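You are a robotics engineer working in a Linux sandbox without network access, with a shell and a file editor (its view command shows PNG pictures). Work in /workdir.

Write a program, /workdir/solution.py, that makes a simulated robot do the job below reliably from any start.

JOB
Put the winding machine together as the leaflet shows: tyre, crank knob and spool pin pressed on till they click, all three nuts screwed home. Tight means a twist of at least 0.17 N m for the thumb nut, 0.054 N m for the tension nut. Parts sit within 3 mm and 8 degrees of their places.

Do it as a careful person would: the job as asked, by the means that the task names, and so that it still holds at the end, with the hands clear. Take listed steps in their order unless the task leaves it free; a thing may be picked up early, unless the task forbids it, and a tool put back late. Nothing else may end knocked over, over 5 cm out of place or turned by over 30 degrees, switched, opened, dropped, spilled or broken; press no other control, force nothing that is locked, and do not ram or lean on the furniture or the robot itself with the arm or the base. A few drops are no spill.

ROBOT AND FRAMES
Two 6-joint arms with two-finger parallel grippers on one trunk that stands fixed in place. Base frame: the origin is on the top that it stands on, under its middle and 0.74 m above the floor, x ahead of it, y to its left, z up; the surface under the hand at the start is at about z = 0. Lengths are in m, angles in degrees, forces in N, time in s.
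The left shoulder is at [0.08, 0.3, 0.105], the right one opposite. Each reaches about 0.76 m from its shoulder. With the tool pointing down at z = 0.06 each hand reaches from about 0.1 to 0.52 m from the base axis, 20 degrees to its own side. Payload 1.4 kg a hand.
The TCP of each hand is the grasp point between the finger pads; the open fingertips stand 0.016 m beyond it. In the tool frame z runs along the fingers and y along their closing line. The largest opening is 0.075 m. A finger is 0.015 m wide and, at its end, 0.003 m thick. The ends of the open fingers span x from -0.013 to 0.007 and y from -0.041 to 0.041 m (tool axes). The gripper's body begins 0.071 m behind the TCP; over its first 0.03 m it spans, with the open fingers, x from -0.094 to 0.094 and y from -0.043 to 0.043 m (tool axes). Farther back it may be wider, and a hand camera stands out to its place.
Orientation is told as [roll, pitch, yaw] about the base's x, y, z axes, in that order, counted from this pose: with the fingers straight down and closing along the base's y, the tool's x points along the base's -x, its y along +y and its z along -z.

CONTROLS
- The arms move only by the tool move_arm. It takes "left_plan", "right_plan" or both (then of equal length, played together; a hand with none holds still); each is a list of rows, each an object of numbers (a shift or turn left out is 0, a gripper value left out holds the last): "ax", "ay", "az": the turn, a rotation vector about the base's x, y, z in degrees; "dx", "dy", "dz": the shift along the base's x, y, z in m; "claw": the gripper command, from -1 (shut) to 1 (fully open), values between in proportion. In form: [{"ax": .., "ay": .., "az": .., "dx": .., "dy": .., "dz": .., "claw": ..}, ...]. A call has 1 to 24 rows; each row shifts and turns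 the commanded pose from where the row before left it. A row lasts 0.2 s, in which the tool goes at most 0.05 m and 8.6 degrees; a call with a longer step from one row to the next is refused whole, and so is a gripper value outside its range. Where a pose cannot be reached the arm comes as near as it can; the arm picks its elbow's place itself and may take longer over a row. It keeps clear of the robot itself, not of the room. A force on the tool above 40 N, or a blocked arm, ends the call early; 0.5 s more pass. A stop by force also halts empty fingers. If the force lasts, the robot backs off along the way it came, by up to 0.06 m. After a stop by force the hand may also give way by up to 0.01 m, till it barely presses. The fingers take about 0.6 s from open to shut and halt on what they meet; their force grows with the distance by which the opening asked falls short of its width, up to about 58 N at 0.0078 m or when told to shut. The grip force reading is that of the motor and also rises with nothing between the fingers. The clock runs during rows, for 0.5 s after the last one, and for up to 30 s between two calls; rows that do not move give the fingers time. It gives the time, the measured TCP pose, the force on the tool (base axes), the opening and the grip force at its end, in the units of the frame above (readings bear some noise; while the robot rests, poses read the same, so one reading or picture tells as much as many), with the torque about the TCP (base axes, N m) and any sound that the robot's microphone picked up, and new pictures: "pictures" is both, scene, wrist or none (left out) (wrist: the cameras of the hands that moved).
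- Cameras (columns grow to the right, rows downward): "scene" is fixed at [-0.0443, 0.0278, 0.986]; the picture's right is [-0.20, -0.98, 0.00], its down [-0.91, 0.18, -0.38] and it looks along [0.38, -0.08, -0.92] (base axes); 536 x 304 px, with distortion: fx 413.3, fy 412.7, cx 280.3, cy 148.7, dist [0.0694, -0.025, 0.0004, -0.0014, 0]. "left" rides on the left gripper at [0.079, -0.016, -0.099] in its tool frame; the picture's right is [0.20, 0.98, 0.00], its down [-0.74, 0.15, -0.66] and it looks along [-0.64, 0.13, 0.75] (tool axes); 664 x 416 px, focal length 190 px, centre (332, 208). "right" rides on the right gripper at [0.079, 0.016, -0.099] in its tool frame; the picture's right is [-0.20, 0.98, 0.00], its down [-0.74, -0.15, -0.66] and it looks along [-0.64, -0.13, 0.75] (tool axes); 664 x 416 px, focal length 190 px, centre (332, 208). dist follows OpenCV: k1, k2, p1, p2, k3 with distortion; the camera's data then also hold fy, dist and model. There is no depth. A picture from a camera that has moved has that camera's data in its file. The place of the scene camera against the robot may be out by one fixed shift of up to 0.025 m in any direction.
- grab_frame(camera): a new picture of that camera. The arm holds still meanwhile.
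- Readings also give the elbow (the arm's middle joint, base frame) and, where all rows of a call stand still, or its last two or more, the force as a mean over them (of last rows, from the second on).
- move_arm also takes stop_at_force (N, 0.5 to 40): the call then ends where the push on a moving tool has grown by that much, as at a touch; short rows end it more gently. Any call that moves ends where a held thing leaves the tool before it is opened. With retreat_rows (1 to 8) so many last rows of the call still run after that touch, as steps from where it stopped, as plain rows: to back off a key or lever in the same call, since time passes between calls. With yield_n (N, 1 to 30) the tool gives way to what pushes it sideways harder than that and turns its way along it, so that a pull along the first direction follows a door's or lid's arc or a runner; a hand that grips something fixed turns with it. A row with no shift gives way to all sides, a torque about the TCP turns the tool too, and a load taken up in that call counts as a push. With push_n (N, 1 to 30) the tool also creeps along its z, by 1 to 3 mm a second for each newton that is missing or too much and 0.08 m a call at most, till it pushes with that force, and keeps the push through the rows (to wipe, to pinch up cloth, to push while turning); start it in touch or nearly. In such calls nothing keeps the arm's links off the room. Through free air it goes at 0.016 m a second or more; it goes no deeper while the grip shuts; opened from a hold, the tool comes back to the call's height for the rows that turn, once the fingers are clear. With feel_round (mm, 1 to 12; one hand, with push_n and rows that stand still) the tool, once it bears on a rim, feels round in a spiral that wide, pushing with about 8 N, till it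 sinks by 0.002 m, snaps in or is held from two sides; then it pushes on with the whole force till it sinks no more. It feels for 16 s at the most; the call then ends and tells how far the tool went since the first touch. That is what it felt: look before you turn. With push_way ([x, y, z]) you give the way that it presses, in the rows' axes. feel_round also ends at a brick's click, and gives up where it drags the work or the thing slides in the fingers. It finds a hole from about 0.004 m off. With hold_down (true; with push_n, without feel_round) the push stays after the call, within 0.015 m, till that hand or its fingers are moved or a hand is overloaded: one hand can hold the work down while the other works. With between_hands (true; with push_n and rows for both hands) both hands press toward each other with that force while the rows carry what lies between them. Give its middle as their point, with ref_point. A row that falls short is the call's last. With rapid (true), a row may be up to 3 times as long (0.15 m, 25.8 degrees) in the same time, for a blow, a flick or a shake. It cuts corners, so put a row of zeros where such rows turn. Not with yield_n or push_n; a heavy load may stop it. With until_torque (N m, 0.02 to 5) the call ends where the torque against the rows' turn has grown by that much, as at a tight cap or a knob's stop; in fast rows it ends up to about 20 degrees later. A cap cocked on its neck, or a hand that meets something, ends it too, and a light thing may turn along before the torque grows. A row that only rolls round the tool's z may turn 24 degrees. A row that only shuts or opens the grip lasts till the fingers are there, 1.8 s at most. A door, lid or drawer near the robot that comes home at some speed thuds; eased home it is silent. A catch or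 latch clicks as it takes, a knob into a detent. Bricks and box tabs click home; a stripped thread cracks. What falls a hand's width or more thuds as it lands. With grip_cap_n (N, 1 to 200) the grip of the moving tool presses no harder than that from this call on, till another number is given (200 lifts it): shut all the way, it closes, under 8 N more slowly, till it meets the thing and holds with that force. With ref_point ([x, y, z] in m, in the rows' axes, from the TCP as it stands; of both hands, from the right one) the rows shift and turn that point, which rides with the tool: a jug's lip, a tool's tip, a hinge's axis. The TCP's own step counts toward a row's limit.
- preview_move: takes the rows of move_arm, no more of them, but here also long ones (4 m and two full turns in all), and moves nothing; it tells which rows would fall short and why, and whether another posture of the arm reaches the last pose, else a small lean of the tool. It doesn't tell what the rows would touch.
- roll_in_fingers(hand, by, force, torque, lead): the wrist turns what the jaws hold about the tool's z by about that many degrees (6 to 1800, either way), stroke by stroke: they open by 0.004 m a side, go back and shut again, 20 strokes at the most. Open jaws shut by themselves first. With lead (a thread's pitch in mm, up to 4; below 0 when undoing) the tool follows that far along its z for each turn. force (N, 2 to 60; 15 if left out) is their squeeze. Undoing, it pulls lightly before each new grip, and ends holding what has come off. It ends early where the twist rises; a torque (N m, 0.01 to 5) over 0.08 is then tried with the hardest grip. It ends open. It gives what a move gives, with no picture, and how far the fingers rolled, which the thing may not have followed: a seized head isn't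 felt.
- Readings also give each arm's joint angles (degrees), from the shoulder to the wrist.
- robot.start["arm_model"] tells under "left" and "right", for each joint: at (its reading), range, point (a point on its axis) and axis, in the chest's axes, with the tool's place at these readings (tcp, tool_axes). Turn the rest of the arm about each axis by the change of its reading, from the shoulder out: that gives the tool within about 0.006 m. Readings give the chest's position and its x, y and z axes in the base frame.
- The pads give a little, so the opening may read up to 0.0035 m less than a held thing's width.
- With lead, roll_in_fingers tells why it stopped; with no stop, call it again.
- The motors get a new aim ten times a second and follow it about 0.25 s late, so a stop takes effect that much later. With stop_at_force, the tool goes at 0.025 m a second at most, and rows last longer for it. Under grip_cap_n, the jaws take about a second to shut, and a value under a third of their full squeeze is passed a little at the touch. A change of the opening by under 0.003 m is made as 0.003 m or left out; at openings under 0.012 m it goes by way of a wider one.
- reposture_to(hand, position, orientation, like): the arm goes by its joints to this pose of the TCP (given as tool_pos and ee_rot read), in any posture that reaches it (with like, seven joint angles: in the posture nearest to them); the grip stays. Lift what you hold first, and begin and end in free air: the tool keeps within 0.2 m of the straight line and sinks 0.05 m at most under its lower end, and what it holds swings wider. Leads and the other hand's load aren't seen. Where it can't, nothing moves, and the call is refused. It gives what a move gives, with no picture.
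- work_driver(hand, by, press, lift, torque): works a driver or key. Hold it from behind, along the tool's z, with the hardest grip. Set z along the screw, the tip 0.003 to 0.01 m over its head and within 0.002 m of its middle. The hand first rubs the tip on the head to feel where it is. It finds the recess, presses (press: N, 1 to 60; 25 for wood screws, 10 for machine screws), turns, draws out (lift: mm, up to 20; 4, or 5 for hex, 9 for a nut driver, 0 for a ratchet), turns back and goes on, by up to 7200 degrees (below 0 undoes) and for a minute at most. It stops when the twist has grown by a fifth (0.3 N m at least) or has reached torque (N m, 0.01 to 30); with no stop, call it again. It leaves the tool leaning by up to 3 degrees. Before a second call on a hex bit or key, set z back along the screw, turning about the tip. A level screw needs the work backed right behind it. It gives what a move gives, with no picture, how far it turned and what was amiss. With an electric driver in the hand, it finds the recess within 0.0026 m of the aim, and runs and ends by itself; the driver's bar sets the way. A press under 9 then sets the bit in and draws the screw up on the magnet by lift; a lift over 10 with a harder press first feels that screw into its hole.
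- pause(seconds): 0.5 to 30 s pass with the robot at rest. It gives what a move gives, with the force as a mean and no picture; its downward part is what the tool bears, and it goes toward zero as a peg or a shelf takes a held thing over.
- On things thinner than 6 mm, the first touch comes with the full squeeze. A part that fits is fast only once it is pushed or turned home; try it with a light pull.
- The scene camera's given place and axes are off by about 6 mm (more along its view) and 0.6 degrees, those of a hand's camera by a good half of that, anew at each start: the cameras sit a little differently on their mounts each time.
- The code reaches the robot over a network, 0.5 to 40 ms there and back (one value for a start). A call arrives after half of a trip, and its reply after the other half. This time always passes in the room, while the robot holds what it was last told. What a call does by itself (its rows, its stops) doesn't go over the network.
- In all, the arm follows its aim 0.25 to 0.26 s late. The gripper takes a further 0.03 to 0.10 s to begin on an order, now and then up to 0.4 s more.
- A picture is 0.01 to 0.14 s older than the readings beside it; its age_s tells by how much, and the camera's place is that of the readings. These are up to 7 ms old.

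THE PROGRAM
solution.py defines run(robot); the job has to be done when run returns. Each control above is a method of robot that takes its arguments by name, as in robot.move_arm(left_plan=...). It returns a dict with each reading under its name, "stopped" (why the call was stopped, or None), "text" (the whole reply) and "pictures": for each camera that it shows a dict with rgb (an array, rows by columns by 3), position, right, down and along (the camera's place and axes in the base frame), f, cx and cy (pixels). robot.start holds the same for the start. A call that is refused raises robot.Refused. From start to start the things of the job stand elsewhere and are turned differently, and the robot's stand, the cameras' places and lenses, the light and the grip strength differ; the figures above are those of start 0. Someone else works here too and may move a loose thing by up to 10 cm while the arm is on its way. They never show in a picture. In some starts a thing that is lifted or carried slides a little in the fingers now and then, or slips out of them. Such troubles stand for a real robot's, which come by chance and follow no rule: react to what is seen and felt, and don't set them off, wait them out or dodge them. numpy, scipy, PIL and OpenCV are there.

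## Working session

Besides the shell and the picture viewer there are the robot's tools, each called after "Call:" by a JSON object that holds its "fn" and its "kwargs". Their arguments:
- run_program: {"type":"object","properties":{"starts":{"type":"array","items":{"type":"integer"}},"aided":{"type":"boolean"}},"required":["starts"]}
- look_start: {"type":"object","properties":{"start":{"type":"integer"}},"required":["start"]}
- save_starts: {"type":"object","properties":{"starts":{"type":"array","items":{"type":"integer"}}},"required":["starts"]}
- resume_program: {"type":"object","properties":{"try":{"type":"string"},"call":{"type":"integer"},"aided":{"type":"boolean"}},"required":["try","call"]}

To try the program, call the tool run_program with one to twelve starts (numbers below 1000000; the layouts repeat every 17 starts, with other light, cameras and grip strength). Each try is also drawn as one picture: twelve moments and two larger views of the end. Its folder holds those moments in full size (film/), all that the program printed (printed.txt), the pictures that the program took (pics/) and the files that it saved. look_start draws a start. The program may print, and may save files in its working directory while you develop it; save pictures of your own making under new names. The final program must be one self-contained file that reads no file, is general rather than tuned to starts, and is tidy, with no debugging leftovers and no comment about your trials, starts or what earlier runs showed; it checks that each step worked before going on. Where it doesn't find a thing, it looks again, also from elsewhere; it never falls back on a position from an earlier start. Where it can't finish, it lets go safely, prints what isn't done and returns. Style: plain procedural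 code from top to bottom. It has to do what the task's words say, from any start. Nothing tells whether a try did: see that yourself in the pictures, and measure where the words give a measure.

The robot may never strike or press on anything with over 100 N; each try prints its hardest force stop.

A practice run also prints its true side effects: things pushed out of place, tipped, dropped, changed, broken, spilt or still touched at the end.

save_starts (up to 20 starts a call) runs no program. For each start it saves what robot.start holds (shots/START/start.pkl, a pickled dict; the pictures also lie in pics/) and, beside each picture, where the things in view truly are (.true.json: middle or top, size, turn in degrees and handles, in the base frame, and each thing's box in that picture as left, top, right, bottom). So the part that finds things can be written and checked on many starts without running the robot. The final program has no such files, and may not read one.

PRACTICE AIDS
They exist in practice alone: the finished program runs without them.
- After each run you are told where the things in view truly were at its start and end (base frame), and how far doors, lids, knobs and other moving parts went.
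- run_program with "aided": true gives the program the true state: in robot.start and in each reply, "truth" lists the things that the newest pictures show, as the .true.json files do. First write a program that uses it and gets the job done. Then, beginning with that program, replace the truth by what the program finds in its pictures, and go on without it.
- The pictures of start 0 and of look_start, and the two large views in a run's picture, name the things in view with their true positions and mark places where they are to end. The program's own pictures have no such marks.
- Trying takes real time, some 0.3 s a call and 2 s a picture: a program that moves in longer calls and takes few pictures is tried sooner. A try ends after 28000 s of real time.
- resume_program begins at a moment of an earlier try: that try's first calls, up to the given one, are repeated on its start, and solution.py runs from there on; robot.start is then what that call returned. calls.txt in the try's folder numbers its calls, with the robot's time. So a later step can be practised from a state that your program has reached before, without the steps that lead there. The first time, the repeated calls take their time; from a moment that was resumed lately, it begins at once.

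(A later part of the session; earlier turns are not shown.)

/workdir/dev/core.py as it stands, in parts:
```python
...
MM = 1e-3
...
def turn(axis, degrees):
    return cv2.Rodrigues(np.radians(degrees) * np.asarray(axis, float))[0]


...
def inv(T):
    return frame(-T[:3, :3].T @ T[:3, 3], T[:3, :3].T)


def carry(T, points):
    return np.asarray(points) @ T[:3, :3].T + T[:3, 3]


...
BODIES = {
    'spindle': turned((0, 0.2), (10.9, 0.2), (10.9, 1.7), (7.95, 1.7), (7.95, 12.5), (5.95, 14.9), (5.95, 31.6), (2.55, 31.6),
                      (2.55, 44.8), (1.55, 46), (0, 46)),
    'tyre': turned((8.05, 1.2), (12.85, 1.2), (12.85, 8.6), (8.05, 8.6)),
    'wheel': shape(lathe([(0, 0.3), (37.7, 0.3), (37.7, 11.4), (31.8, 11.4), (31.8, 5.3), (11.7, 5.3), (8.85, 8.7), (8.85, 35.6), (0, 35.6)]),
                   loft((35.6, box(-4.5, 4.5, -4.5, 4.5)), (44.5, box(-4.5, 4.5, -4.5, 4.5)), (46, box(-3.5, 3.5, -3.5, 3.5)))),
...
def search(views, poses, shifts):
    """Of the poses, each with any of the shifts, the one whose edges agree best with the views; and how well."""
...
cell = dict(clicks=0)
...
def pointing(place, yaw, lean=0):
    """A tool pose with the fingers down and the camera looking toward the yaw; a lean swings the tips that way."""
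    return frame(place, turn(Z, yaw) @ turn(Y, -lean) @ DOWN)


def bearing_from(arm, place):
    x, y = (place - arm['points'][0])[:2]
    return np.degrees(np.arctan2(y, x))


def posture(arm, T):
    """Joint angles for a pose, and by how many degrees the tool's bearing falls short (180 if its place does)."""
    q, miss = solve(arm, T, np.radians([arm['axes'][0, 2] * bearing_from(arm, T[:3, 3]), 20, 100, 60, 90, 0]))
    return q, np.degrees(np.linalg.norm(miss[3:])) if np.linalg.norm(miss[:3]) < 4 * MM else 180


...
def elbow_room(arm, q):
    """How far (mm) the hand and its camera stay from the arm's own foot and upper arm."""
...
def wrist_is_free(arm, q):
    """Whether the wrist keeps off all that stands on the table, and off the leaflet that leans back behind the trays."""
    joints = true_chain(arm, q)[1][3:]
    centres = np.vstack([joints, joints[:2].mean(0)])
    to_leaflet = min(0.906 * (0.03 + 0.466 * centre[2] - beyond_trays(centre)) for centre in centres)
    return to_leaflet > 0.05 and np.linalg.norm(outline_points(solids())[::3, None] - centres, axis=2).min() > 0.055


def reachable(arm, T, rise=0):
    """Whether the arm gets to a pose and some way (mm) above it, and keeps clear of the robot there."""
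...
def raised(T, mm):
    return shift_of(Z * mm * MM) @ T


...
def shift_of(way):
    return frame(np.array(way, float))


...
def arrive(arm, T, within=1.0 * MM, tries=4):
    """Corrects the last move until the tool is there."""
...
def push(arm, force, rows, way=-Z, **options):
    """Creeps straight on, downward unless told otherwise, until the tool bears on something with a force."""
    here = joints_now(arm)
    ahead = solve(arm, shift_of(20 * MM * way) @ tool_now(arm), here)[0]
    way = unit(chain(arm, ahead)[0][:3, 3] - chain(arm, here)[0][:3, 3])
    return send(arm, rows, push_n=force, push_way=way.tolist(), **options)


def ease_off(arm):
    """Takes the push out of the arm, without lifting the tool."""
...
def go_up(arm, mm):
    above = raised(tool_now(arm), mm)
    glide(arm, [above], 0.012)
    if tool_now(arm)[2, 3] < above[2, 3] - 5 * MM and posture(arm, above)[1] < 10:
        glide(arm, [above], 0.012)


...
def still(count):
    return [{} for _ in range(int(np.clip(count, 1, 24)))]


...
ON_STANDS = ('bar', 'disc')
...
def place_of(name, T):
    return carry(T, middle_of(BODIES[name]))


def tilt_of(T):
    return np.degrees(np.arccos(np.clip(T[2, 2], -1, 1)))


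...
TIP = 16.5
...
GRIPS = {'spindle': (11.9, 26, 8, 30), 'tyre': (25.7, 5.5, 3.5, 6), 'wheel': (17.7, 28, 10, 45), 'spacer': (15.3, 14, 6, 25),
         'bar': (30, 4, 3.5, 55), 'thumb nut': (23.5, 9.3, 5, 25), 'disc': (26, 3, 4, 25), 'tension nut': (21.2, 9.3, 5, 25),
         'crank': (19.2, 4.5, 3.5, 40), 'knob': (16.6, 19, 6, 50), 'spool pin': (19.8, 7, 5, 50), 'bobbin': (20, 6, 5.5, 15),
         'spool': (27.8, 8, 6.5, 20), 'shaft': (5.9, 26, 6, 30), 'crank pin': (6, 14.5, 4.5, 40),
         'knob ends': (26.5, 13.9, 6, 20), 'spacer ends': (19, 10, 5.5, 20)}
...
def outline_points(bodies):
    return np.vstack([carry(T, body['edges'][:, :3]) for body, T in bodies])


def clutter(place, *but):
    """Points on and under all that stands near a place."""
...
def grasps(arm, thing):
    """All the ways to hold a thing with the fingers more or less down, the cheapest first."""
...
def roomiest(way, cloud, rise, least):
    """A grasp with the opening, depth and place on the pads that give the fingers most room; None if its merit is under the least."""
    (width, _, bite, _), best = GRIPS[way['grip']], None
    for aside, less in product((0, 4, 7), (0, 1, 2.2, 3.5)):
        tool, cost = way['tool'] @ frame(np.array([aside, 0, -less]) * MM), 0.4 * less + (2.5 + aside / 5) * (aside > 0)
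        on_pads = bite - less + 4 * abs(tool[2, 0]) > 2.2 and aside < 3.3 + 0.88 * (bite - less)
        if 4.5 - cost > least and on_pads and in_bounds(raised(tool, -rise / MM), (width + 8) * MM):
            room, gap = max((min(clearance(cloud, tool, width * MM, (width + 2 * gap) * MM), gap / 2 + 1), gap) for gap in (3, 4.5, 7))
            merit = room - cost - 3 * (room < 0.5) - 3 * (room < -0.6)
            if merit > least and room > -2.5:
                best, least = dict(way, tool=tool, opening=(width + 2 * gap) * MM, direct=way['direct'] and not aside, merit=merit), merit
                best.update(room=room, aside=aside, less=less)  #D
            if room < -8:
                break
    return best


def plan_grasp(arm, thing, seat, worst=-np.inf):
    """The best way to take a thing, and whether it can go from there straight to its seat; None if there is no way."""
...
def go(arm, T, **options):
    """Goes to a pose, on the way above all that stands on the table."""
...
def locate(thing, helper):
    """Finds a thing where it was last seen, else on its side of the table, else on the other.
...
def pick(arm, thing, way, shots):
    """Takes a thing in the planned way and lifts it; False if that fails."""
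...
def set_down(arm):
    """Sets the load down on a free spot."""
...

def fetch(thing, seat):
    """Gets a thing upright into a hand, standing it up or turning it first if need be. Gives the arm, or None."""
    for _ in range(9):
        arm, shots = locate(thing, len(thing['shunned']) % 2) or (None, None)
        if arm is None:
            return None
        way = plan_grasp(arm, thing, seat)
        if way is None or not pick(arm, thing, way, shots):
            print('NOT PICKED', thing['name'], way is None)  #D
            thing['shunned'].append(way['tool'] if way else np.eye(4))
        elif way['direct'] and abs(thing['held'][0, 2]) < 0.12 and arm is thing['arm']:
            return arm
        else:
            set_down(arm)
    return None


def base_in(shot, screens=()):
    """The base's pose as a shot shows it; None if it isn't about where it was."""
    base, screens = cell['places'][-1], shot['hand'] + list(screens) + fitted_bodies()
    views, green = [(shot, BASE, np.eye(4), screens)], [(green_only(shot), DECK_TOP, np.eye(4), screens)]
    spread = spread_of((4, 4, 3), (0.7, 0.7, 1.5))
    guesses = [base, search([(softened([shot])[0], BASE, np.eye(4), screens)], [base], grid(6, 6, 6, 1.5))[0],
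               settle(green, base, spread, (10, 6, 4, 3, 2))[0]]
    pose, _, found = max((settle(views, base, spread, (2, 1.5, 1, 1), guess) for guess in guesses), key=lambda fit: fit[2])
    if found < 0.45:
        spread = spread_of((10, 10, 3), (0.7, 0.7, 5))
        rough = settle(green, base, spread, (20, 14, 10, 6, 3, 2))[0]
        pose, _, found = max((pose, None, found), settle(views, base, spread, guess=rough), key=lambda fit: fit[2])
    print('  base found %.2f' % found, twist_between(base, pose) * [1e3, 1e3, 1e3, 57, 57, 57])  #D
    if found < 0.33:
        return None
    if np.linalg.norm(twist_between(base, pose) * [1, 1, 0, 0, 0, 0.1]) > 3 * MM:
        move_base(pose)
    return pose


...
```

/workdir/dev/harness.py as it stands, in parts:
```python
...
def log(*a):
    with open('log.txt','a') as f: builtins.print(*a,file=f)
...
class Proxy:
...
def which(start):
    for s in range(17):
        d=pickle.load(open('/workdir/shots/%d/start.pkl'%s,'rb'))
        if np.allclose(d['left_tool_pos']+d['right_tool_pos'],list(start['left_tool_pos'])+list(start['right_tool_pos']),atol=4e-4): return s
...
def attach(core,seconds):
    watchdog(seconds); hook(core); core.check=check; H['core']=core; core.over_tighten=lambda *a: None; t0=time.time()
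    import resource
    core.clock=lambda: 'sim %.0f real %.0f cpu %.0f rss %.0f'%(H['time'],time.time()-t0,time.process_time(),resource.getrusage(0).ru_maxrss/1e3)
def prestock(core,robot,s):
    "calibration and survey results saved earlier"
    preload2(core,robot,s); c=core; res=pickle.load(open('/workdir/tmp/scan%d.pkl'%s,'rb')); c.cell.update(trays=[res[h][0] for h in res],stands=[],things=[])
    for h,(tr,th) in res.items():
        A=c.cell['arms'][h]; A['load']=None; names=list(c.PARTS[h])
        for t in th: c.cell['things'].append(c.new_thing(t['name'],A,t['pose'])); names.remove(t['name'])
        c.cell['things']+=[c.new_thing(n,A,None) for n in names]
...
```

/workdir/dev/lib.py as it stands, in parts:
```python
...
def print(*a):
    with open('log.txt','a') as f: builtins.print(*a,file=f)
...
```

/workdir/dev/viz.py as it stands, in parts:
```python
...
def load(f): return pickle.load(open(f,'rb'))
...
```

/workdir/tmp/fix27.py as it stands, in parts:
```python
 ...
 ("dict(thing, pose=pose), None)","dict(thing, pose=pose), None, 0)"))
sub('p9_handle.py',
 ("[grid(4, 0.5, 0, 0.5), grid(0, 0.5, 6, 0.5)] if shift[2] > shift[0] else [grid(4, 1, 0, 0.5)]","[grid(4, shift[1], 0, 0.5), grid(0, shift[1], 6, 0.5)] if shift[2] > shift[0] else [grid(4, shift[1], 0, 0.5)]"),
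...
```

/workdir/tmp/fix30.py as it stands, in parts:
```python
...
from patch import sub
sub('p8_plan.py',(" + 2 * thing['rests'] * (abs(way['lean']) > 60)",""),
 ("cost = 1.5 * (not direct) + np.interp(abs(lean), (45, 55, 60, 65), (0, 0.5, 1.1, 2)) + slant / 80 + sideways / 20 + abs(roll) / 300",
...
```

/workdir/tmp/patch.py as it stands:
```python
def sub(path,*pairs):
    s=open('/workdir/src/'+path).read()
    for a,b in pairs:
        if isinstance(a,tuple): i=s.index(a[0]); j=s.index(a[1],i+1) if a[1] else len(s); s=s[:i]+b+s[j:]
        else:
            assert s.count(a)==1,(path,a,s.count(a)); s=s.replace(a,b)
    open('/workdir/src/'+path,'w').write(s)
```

```bash
cd /workdir; ls runs/025_start13/*.pkl | tail -4; cat > tmp/w8.py <<'EOF'
exec(open('/workdir/tmp/v4.py').read().split("if __name__")[0])
class R:
    def preview_move(s,**k): return {}
fs=sorted(glob.glob('runs/025_start13/before*.pkl'),key=lambda x:int(x.split('before')[1][:-4]))
cell.update(pickle.load(open(fs[12],'rb'))); cell['robot']=R(); name='knob'
t=[t for t in cell['things'] if t['name']==name][0]; A=t['arm']
b,T=cell['trays'][1]; L=inv(T)@t['pose']; print('in tray',place_of(name,L)*1e3,L[:3,2],'half',b['edges'][:,:2].max(0), 'place',place_of(name,t['pose'])*1e3,t['pose'][:3,2])
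pts=outline_points([(BODIES[name],t['pose'])]); cl=clutter(pts.mean(0),t); res=[]
print(carry(inv(T),pts).min(0)*1e3,carry(inv(T),pts).max(0)*1e3)
for w in grasps(A,t):
    T=w['tool']; q,sh=posture(A,T); wd=GRIPS[w['grip']][0]*MM
    if sh>1.5: continue
    r=roomiest(w,np.vstack([cl,pts[abs(carry(inv(T),pts)[:,1])>wd/2+1.5*MM]]),0,-19)
    if r: res.append((round(r['room'],1),w['grip'],w['lean'],round(w['cost'],1),r['aside'],r['less'],round(elbow_room(A,q)),wrist_is_free(A,q),T[:3,1].round(1)))
for r in sorted(res,key=lambda r:-r[0])[:14]: print(r)
EOF
python tmp/w8.py; grep -A3 "^PICK knob" runs/025_start13/log.txt | grep "^PICK" | cut -c1-220;  grep "^  miss" runs/025_start13/log.txt | tail -9
```

```text
runs/025_start13/before603.pkl
runs/025_start13/before657.pkl
runs/025_start13/cell.pkl
runs/025_start13/failed.pkl
in tray [-131.8   10.8    8.3] [-0.3 -1.   0. ] half [0.1 0.1] place [224.3 223.9   8.3] [-0.4 -0.9  0. ]
[-142.3   -3.8   -0. ] [-121.5   25.6   16.7]
(np.float64(2.1), 'knob ends', 90, np.float64(3.9), 4, 3.5, -44, np.True_, array([ 0.4,  0.9, -0. ]))
(np.float64(1.2), 'knob ends', 90, np.float64(3.7), 7, 1, -19, np.True_, array([ 0.4,  0.9, -0. ]))
(np.float64(0.0), 'knob', -75, np.float64(4.8), 4, 3.5, 21, np.True_, array([-0.9,  0.4, -0.3]))
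(np.float64(-0.3), 'knob', 50, np.float64(3.3), 4, 3.5, 31, np.False_, array([ 0.9, -0.4,  0.3]))
(np.float64(-0.9), 'knob', -60, np.float64(4.0), 0, 3.5, 25, np.True_, array([-0.9,  0.4, -0.3]))
(np.float64(-0.9), 'knob', 60, np.float64(4.1), 0, 3.5, 31, np.True_, array([ 0.9, -0.4,  0.3]))
(np.float64(-0.9), 'knob', -90, np.float64(4.7), 0, 1, 19, np.True_, array([-0.9,  0.4, -0.3]))
(np.float64(-0.9), 'knob', -85, np.float64(4.7), 0, 2.2, 19, np.True_, array([-0.9,  0.4, -0.3]))
(np.float64(-0.9), 'knob', -95, np.float64(4.7), 0, 2.2, 19, np.True_, array([-0.9,  0.4, -0.3]))
(np.float64(-0.9), 'knob', -80, np.float64(4.8), 0, 2.2, 20, np.True_, array([-0.9,  0.4, -0.3]))
(np.float64(-0.9), 'knob', 100, np.float64(4.8), 0, 2.2, 21, np.True_, array([ 0.9, -0.4,  0.3]))
(np.float64(-0.9), 'knob', 105, np.float64(4.8), 0, 2.2, 21, np.True_, array([ 0.9, -0.4,  0.3]))
(np.float64(-0.9), 'knob', -70, np.float64(4.8), 0, 2.2, 22, np.True_, array([-0.9,  0.4, -0.3]))
(np.float64(-0.9), 'knob', 70, np.float64(4.9), 0, 3.5, 28, np.True_, array([ 0.9, -0.4,  0.3]))
PICK knob merit 0.40 [ 2.4 -1.6  1.7] {'cost': 3.4, 'direct': 0.0, 'lean': 50.0, 'opening': 22.6, 'hover': 24.8, 'room': -0.4, 'rise': 0.2, 'elbow': 52.5, 'previews': 2.0} yaw -109
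PICK knob merit 0.42 [ 0.  -1.1  1.2] {'cost': 3.7, 'direct': 0.0, 'lean': 90.0, 'opening': 35.5, 'hover': 25.6, 'room': -1.3, 'rise': 0.3, 'elbow': 37.3, 'previews': 2.0} yaw -20
PICK knob merit 0.35 [ 0.3 -0.3  1.8] {'cost': 5.2, 'direct': 0.0, 'lean': 90.0, 'opening': 22.6, 'hover': 20.4, 'room': -0.9, 'rise': 0.2, 'elbow': 38.9, 'previews': 4.0} yaw -110
PICK knob merit 0.14 [ 0.6  0.2 -0.2] {'cost': 3.0, 'direct': 0.0, 'lean': -50.0, 'opening': 30.6, 'hover': 28.5, 'room': 4.5, 'rise': 0.6, 'elbow': 247.4, 'previews': 1.0} yaw -81
PICK knob merit 0.12 [-3.3 -1.9 -0. ] {'cost': 3.8, 'direct': 0.0, 'lean': -115.0, 'opening': 30.6, 'hover': 34.1, 'room': 4.5, 'rise': -2.3, 'elbow': 204.1, 'previews': 1.0} yaw 1
PICK knob merit 0.12 [-2.6 -4.9 -0. ] {'cost': 3.8, 'direct': 0.0, 'lean': -115.0, 'opening': 30.6, 'hover': 33.9, 'room': 4.5, 'rise': -0.4, 'elbow': 197.9, 'previews': 1.0} yaw -1
  miss [-0.5  0.3 -2.1]
  miss [ 0.3 -0.6  1. ]
  miss [ 0.4 -0.4 -1.2]
  miss [ 0.2 -0.6 -0.8]
  miss [-0.6  0.9  4.5]
  miss [-0.4 -0.2  6.1]
  miss [ 1.1 -1.7  3.4]
  miss [ 0.9 -0.6  2.6]
  miss [0.6 0.4 2.2]
```

```bash
cd /workdir; python - <<'EOF'
import re,glob
for f in sorted(glob.glob('runs/02[2-5]_start*/log.txt')):
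    L=[l for l in open(f) if l.startswith(('PICK','NOT PICK','LOST','REST','TRY'))]
    for i,l in enumerate(L):
        m=re.search(r"'room': (-?[0-9.]+)",l)
        if l.startswith('PICK') and m and float(m[1])<1.0: print(f[5:-8],l.split(' merit')[0][5:],m[1],'FAIL' if i+1<len(L) and L[i+1].startswith(('NOT','LOST')) else 'ok',end='; ')
EOF
```

```text
023_start13 knob 0.1 FAIL; 023_start14 tyre 0.0 FAIL; 023_start9 tension nut 0.7 ok; 024_start13 knob 0.5 ok; 025_start1 spool pin 0.9 ok; 025_start10 thumb nut 0.6 FAIL; 025_start10 spool pin 0.4 ok; 025_start13 knob -0.4 FAIL; 025_start13 knob -1.3 FAIL; 025_start13 knob -0.9 FAIL; 025_start16 spacer -0.5 ok; 025_start9 spool pin 0.7 FAIL; 025_start9 spool -0.2 ok; 
```

```bash
cd /workdir; cat > tmp/fix31.py <<'EOF'
import sys; sys.path.insert(0,'/workdir/tmp')
from patch import sub
sub('p8_plan.py',("and not aside, merit=merit), merit\n                best.update(room=room, aside","and not aside, merit=merit, room=room), merit\n                best.update(aside"))
sub('p9_handle.py',(("def fetch(","def base_in"),'''def sweep_clear(arm, thing):
    """Sweeps a low part away from what it lies against, with the shut fingertips; False if it can't be swept."""
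    name, place = thing['name'], place_of(thing['name'], thing['pose'])
    points, others = outline_points([(BODIES[name], thing['pose'])])[::4], clutter(place, thing)
    others = others[np.linalg.norm(others - place, axis=1) < 0.08]
    way = max((turn(Z, yaw)[:, 0] for yaw in range(0, 360, 15)), key=lambda way: sum(
        np.linalg.norm((points + step * MM * way)[:, None] - others, axis=2).min(initial=0.02) for step in (4, 12, 25)))
    behind = place + way * ((points - place) @ way).min()
    tool = pointing(np.r_[behind[:2], points[:, 2].max() + (TIP + 6) * MM], bearing_from(arm, behind))
    low = tilt_of(thing['pose']) > 60 or np.ptp(points[:, 2]) < 15 * MM
    if name in ON_STANDS or not low or not reachable(arm, tool, 15):
        return False
    print('SWEEP', name, place * 1e3, way)  #D
    go(arm, raised(tool, 12), width=0, grip_cap_n=10)
    arrive(arm, tool)
    push(arm, 3, still(7))
    push(arm, 3, [dict(dx=2.5 * MM * way[0], dy=2.5 * MM * way[1])] * 10)
    ease_off(arm)
    go_up(arm, 30)
    thing.update(pose=shift_of(20 * MM * way) @ thing['pose'], shunned=[])
    return True


def fetch(thing, seat):
    """Gets a thing upright into a hand, freeing it, standing it up or turning it first if need be. Gives the arm, or None."""
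    swept = False
    for _ in range(12):
        arm, shots = locate(thing, len(thing['shunned']) % 2) or (None, None)
        if arm is None:
            return None
        way = plan_grasp(arm, thing, seat)
        cramped = way is None or way['room'] < (1 if thing['shunned'] else 0)
        swept = cramped and not swept and sweep_clear(arm, thing)
        if swept:
            continue
        if way is None or not pick(arm, thing, way, shots):
            print('NOT PICKED', thing['name'], way is None)  #D
            thing['shunned'].append(way['tool'] if way else np.eye(4))
        elif way['direct'] and abs(thing['held'][0, 2]) < 0.12 and arm is thing['arm']:
            return arm
        else:
            set_down(arm)
    return None


'''))
EOF
python tmp/fix31.py; python dev/build.py; cat > solution.py <<'EOF'
import sys; sys.path.insert(0,'/workdir/dev')
from harness import *
import core; attach(core,200)
from core import *
def run(robot):
    s=which(robot.start); robot=Proxy(robot); prestock(core,robot,s); core.TIME_LIMIT=100
    try:
        t=[t for t in cell['things'] if t['name']=='knob'][0]
        arm,shots=locate(t,0); log(sweep_clear(arm,t)); arm,shots=locate(t,0); w=plan_grasp(arm,t,None); log(pick(arm,t,w,shots))
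        log('END',core.clock())
    except Exception: log(traceback.format_exc())
EOF
```

```text
(no output)
```

Call:
{"fn": "run_program", "kwargs": {"starts": [13], "aided": true}}

```text
start 13: the program ran to its end; ended at 33 s after 30 calls; force stops 0; side effects: wind knob is still touched; picture: runs/027_start13/film.png
truly, at the start (base frame, m): winding machine base middle [0.342, -0.028, 0.027], turned 160.0 degrees; winder spindle middle [0.357, 0.144, 0.029], turned -175.0 degrees; drive wheel middle [0.356, -0.218, 0.029], turned -88.0 degrees; spacer middle [0.336, -0.287, 0.016], turned -178.0 degrees; spacer middle [0.251, -0.37, 0.016], turned -155.0 degrees; bearing bar middle [0.438, -0.27, 0.017], turned -88.0 degrees; steel bobbin middle [0.159, 0.285, 0.006], turned -44.0 degrees; tension disc middle [0.353, 0.276, 0.016], turned -92.0 degrees; tension disc middle [0.35, 0.214, 0.016], turned -92.0 degrees; winder spool middle [0.45, 0.289, 0.028], turned -174.0 degrees; rubber tyre middle [0.31, 0.161, 0.011], turned -119.0 degrees; thumb nut middle [0.289, -0.296, 0.013], turned -88.0 degrees; thumb nut middle [0.352, -0.325, 0.013], turned 140.0 degrees; crank knob middle [0.22, 0.23, 0.008], turned 163.0 degrees; tension nut middle [0.449, 0.218, 0.013], turned 136.0 degrees; spool pin middle [0.397, 0.261, 0.013], turned -48.0 degrees
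truly, at the end (base frame, m): winding machine base middle [0.342, -0.028, 0.027], turned 160.0 degrees; winder spindle middle [0.357, 0.144, 0.029], turned -175.0 degrees; drive wheel middle [0.356, -0.218, 0.029], turned -88.0 degrees; spacer middle [0.336, -0.287, 0.016], turned -178.0 degrees; spacer middle [0.251, -0.37, 0.016], turned -155.0 degrees; bearing bar middle [0.438, -0.27, 0.017], turned -88.0 degrees; crank arm middle [0.276, -0.219, 0.016], turned -88.0 degrees; steel bobbin middle [0.159, 0.285, 0.006], turned -44.0 degrees; tension disc middle [0.35, 0.214, 0.016], turned -92.0 degrees; winder spool middle [0.45, 0.289, 0.028], turned -174.0 degrees; rubber tyre middle [0.31, 0.161, 0.011], turned -119.0 degrees; thumb nut middle [0.289, -0.296, 0.013], turned -88.0 degrees; thumb nut middle [0.352, -0.325, 0.013], turned 140.0 degrees; crank knob middle [0.206, 0.237, 0.032], turned 108.0 degrees; tension nut middle [0.449, 0.218, 0.013], turned 136.0 degrees; spool pin middle [0.396, 0.26, 0.013], turned -96.0 degrees
```

```bash
cd /workdir; cat runs/027_start13/log.txt | sed -e "s/array(//g; s/np.float64//g; s/'//g; s/  */ /g; s/push_way: \[[^]]*\]//; s/T\[[^]]*\]//" | cut -c1-220
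```

```text
 #1 t1.4 r n4 d[-114.4 -70.9 47.1] -> p[ 286.9 -366. 166.2] F[ 5 -1 2]  w75.0 g0 
 #2 t3.3 l n7 d[-172. -62.7 -40.7] c60 -> p[219.9 235.4 68. ] F[1 0 1]  w60.0 g0 
 shot 0 l
 #4 t6.3 l n12 d[5.1 0.7 1.4] -> p[226.6 233.1 68. ] F[ 2 -1 0]  w60.0 g0 
 shot 1 l
LOOK knob [(0.33, [228.6, 218.1, 7.4]), 82), (0.31, [227.9, 219. , 8.3]), 89)] true [224. 224. 8.] t89
SWEEP knob [228.6 218.1 7.4] [-1. 0. 0.]
 #6 t9.4 l n11 d[ 6.7 -0.9 -20. ] c0 {grip_cap_n: 10}-> p[233. 232.7 48.7] F[-2 2 -1]  w19.9 g0 
 #7 t10.1 l n1 d[ 0.4 -0.5 -12.3] -> p[233.7 232.6 36.4] F[ 2 -3 1]  w11.0 g0 
 #8 t10.8 l n1 d[-1.2 -0.1 -0.5] -> p[232.1 233. 35. ] F[ 2 -2 1]  w0.0 g11 
 #9 t12.8 l n7 d[0. 0. 0.] {push_n: 3, }-> p[234.7 231.8 28.8] F[0 0 1]  w0.0 g10 
 #10 t15.3 l n10 d[-25. 0. 0.] {push_n: 3, }-> p[210.9 233.2 21.9] F[0 0 0]  w0.0 g10 
 #11 t16.4 l n3 d[ 0.9 0.2 29.6] -> p[207.8 235.6 50.5] F[ 0 0 -1]  w0.0 g10 
True
 #12 t18.9 l n10 d[ 2.5 -9. 17.1] c60 -> p[209.7 224.9 68.4] F[ 0 -1 2]  w59.7 g0 
 shot 2 l
 #14 t22.1 l n13 d[5.7 3.1 1.8] -> p[217.3 226.1 70.9] F[2 0 0]  w59.7 g0 
 shot 3 l
LOOK knob [(0.39, [205.7, 229.2, 8.4]), 89), (0.35, [204.9, 229.6, 8.3]), 89)] true [202. 233. 8.] t89
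 #16 t25.9 l n13 d[-14.1 11.7 -25.7] c45 -> p[201.8 239.1 45. ] F[0 0 3]  w44.6 g0 
 shot 4 l
PICK knob merit 0.34 [-2.1 0.8 0.3] {cost: 4.8, direct: 0.0, lean: 90.0, opening: 30.6, merit: 4.1, room: 4.5, aside: 0.0, less: 1.0, hover: 25.4, rise: 0.1, elbow: 31.4, previews: 3.0} yaw -132
 #18 t26.9 l n1 d[-2. 0.2 -5.8] c31 -> p[199.3 238.7 39.4] F[ 2 -4 0]  w32.7 g0 
 #19 t28.3 l n2 d[ 0.7 0.5 -15.6] -> p[200.4 238.1 23.4] F[ 0 -1 0]  w29.6 g0 
 #20 t29.0 l n1 d[-0.6 1.2 -3.5] -> p[200.5 238. 23.2] F[-1 -2 6]  w29.5 g0 
 #21 t29.7 l n1 d[-0.5 1.1 -3.2] -> p[201.4 238. 23. ] F[ 0 -2 8]  w29.5 g0 
 #22 t30.5 l n1 d[-1.3 1.3 -3. ] -> p[201.8 237.8 22.8] F[ 0 -2 12]  w29.5 g0 
 miss [ 1.7 -1.6 2.9]
 #23 t31.4 l n1 d[0. 0. 0.] c0 {grip_cap_n: 50}-> p[205. 235.2 21.1] F[ 2 -2 10]  w15.6 g53 
 #24 t32.3 l n2 d[ 0.5 -0.1 21.6] -> p[196.9 242.1 32.8] F[ 0 0 -1]  w15.6 g53 
 #25 t33.3 l n2 d[ 9. -7.3 10.9] -> p[207.5 235.4 44.5] F[-2 0 -3]  w15.6 g52 
 shot 5 l
 HELD merit 0.37 found 0.51 [21.6 0.3 13.3] axis [-57.3 -0.1]
True
END sim 33 real 35 cpu 2 rss 153
```

```bash
cd /workdir; grep -l -i "refused" runs/02*/log.txt | head; grep -l Traceback runs/02[3-7]*/log.txt; cat src/p1_geo.py | head -60; sed -n 1,80p src/p3_see.py
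```

```text
import re
from itertools import product

import cv2
import numpy as np
from scipy.optimize import linear_sum_assignment
from scipy.spatial import ConvexHull
from scipy.spatial.transform import Rotation

MM = 1e-3
X, Y, Z = np.eye(3)


def unit(v):
    return v / np.maximum(np.linalg.norm(v, axis=-1, keepdims=True), 1e-12)


def turn(axis, degrees):
    return cv2.Rodrigues(np.radians(degrees) * np.asarray(axis, float))[0]


def rotvec(R):
    return Rotation.from_matrix(R).as_rotvec()


def frame(place=(0, 0, 0), R=None):
    T = np.eye(4)
    T[:3, 3] = place
    if R is not None:
        T[:3, :3] = R
    return T


def inv(T):
    return frame(-T[:3, :3].T @ T[:3, 3], T[:3, :3].T)


def carry(T, points):
    return np.asarray(points) @ T[:3, :3].T + T[:3, 3]


def nudged(T, twist, about=None):
    """T shifted by twist[:3] and turned by twist[3:] about a point (its own origin if none is given)."""
    about = T[:3, 3] if about is None else about
    R = cv2.Rodrigues(np.asarray(twist[3:], float))[0]
    return frame(about + twist[:3] + R @ (T[:3, 3] - about), R @ T[:3, :3])


def twist_between(A, B, about=None):
    """The twist that takes A to B."""
    about = A[:3, 3] if about is None else about
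    D = B @ inv(A)
    return np.r_[carry(D, about) - about, rotvec(D[:3, :3])]


def cross(a, b):
    return a[..., [1, 2, 0]] * b[..., [2, 0, 1]] - a[..., [2, 0, 1]] * b[..., [1, 2, 0]]


def lathe(profile, at=(0, 0), step=1.5):
def pixels(shot, points):
    local = (points - shot['pose'][:3, 3]) @ shot['pose'][:3, :3]
    return local[..., :2] / np.maximum(local[..., 2:], 1e-4) * shot['f'] + shot['centre']


def sample(image, uv, how=cv2.INTER_LINEAR):
    return cv2.remap(image, uv.astype(np.float32), None, how)


def in_picture(shot, uv, margin=3):
    height, width = shot['image'].shape[:2]
    return (uv[..., 0] > margin) & (uv[..., 1] > margin) & (uv[..., 0] < width - margin) & (uv[..., 1] < height - margin)


def visible_edges(shot, body, T, screens=()):
    """The body's edges in a shot: world points, pixels, normals in the picture, outline flags."""
    eye = shot['pose'][:3, 3]
    points, ways, outline = contour(body, carry(inv(T), eye))
    points, ways = carry(T, points), ways @ T[:3, :3].T
    uv = pixels(shot, points)
    keep = in_picture(shot, uv)
    for screen, where in screens:
        back = inv(where)
        keep[keep] = ~hidden(screen, carry(back, points[keep]), carry(back, eye), -0.6 * MM)
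    tangent = unit(pixels(shot, points + 0.1 * MM * ways) - uv)
    return points[keep], uv[keep], np.c_[tangent[:, 1], -tangent[:, 0]][keep], outline[keep]


def edge_offsets(shot, uv, normal, reach):
    """How far along each normal the likeliest edge lies, and how clear it is (0 to 1)."""
    s = np.arange(-round(4 * reach) - 2, round(4 * reach) + 3) / 2
    spots = uv[:, None] + s[:, None] * normal[:, None]
    gx, gy = (np.float32(sample(shot[key], spots, cv2.INTER_CUBIC)) / 64 for key in ('gx', 'gy'))
    nx, ny = normal.T.astype(np.float32)[:, :, None, None]
    across, along = ((gx * nx + gy * ny) ** 2).sum(2), ((gx * ny - gy * nx) ** 2).sum(2)
    clear = np.maximum(across - along, 0) / (across + along + shot['noise'])
    left, middle, right = (np.sqrt(across[:, k:k + len(s) - 2]) for k in range(3))
    peak = (middle >= left) & (middle >= right)
    merit = peak * clear[:, 1:-1] * np.sqrt(middle) * np.exp(-0.5 * (s[1:-1] / reach) ** 2)
    rows, best = np.arange(len(uv)), merit.argmax(1)
    left, middle, right = left[rows, best], middle[rows, best], right[rows, best]
    offset = s[best + 1] + np.clip(0.25 * (right - left) / np.maximum(2 * middle - left - right, 1e-6), -0.25, 0.25)
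    return offset, (merit[rows, best] > 0) * clear[rows, best + 1]


def pixel_gradient(shot, points, normal):
    """Pixels along the normal per metre that a point moves."""
    R = shot['pose'][:3, :3]
    local = (points - shot['pose'][:3, 3]) @ R
    return np.c_[normal, -np.sum(normal * local[:, :2], 1) / local[:, 2]] * shot['f'] / local[:, 2:] @ R.T


def develop(picture):
    """A picture with its colour gradients, and per pixel the direction (as a double angle) of a sharp edge there."""
    smooth = cv2.GaussianBlur(np.float32(picture['rgb']), (0, 0), 0.5)
    gx, gy = (cv2.Scharr(smooth, cv2.CV_32F, *order, scale=1 / 32) for order in ((1, 0), (0, 1)))
    xx, yy, xy = (np.einsum('ijk,ijk->ij', a, b) for a, b in ((gx, gx), (gy, gy), (gx, gy)))
    noise = 8 * float(np.percentile((xx + yy)[::4, ::4], 35)) + 4
    slope = np.sqrt(xx + yy)
    ridge = np.clip(3 * (slope - 0.85 * cv2.GaussianBlur(slope, (0, 0), 1.5)) / (slope + noise ** 0.5), 0, 1)
    edges = np.dstack([xx - yy, 2 * xy]) * (ridge / (xx + yy + noise / 4))[..., None]
    return dict(image=np.array(picture['rgb'], np.uint8), gx=np.int16(64 * gx), gy=np.int16(64 * gy), noise=noise, edges=edges,
                f=picture['f'], centre=np.array([picture['cx'], picture['cy']]) - 0.5)


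def agreement(shot, body, T, screens, shifts, most=1000):
    """For each shift of a body, how much of its edges lies along the picture's; and how much there is to see."""
    points, _, normal, outline = visible_edges(shot, body, T, screens)
    if len(points) < 4:
        return np.zeros(len(shifts)), 0
    every = 1 + len(points) // most
    points, normal, worth = points[::every], normal[::every], np.where(outline, 1, 0.6)[::every] * every
    wanted = np.c_[normal[:, 0] ** 2 - normal[:, 1] ** 2, 2 * normal[:, 0] * normal[:, 1]] * worth[:, None]
    R, eye = shot['pose'][:3, :3], shot['pose'][:3, 3]
    lens = np.array([[shot['f'], 0, 0], [0, shot['f'], 0], [*shot['centre'], 1]])
    u, v, depth = (np.add.outer(a, b) for a, b in zip(np.float32(shifts @ R @ lens).T, np.float32((points - eye) @ R @ lens).T))
    field = cv2.remap(shot['edges'], u / depth, v / depth, cv2.INTER_LINEAR)
    return field.reshape(len(shifts), -1) @ np.float32(wanted.ravel()), worth.sum()
```

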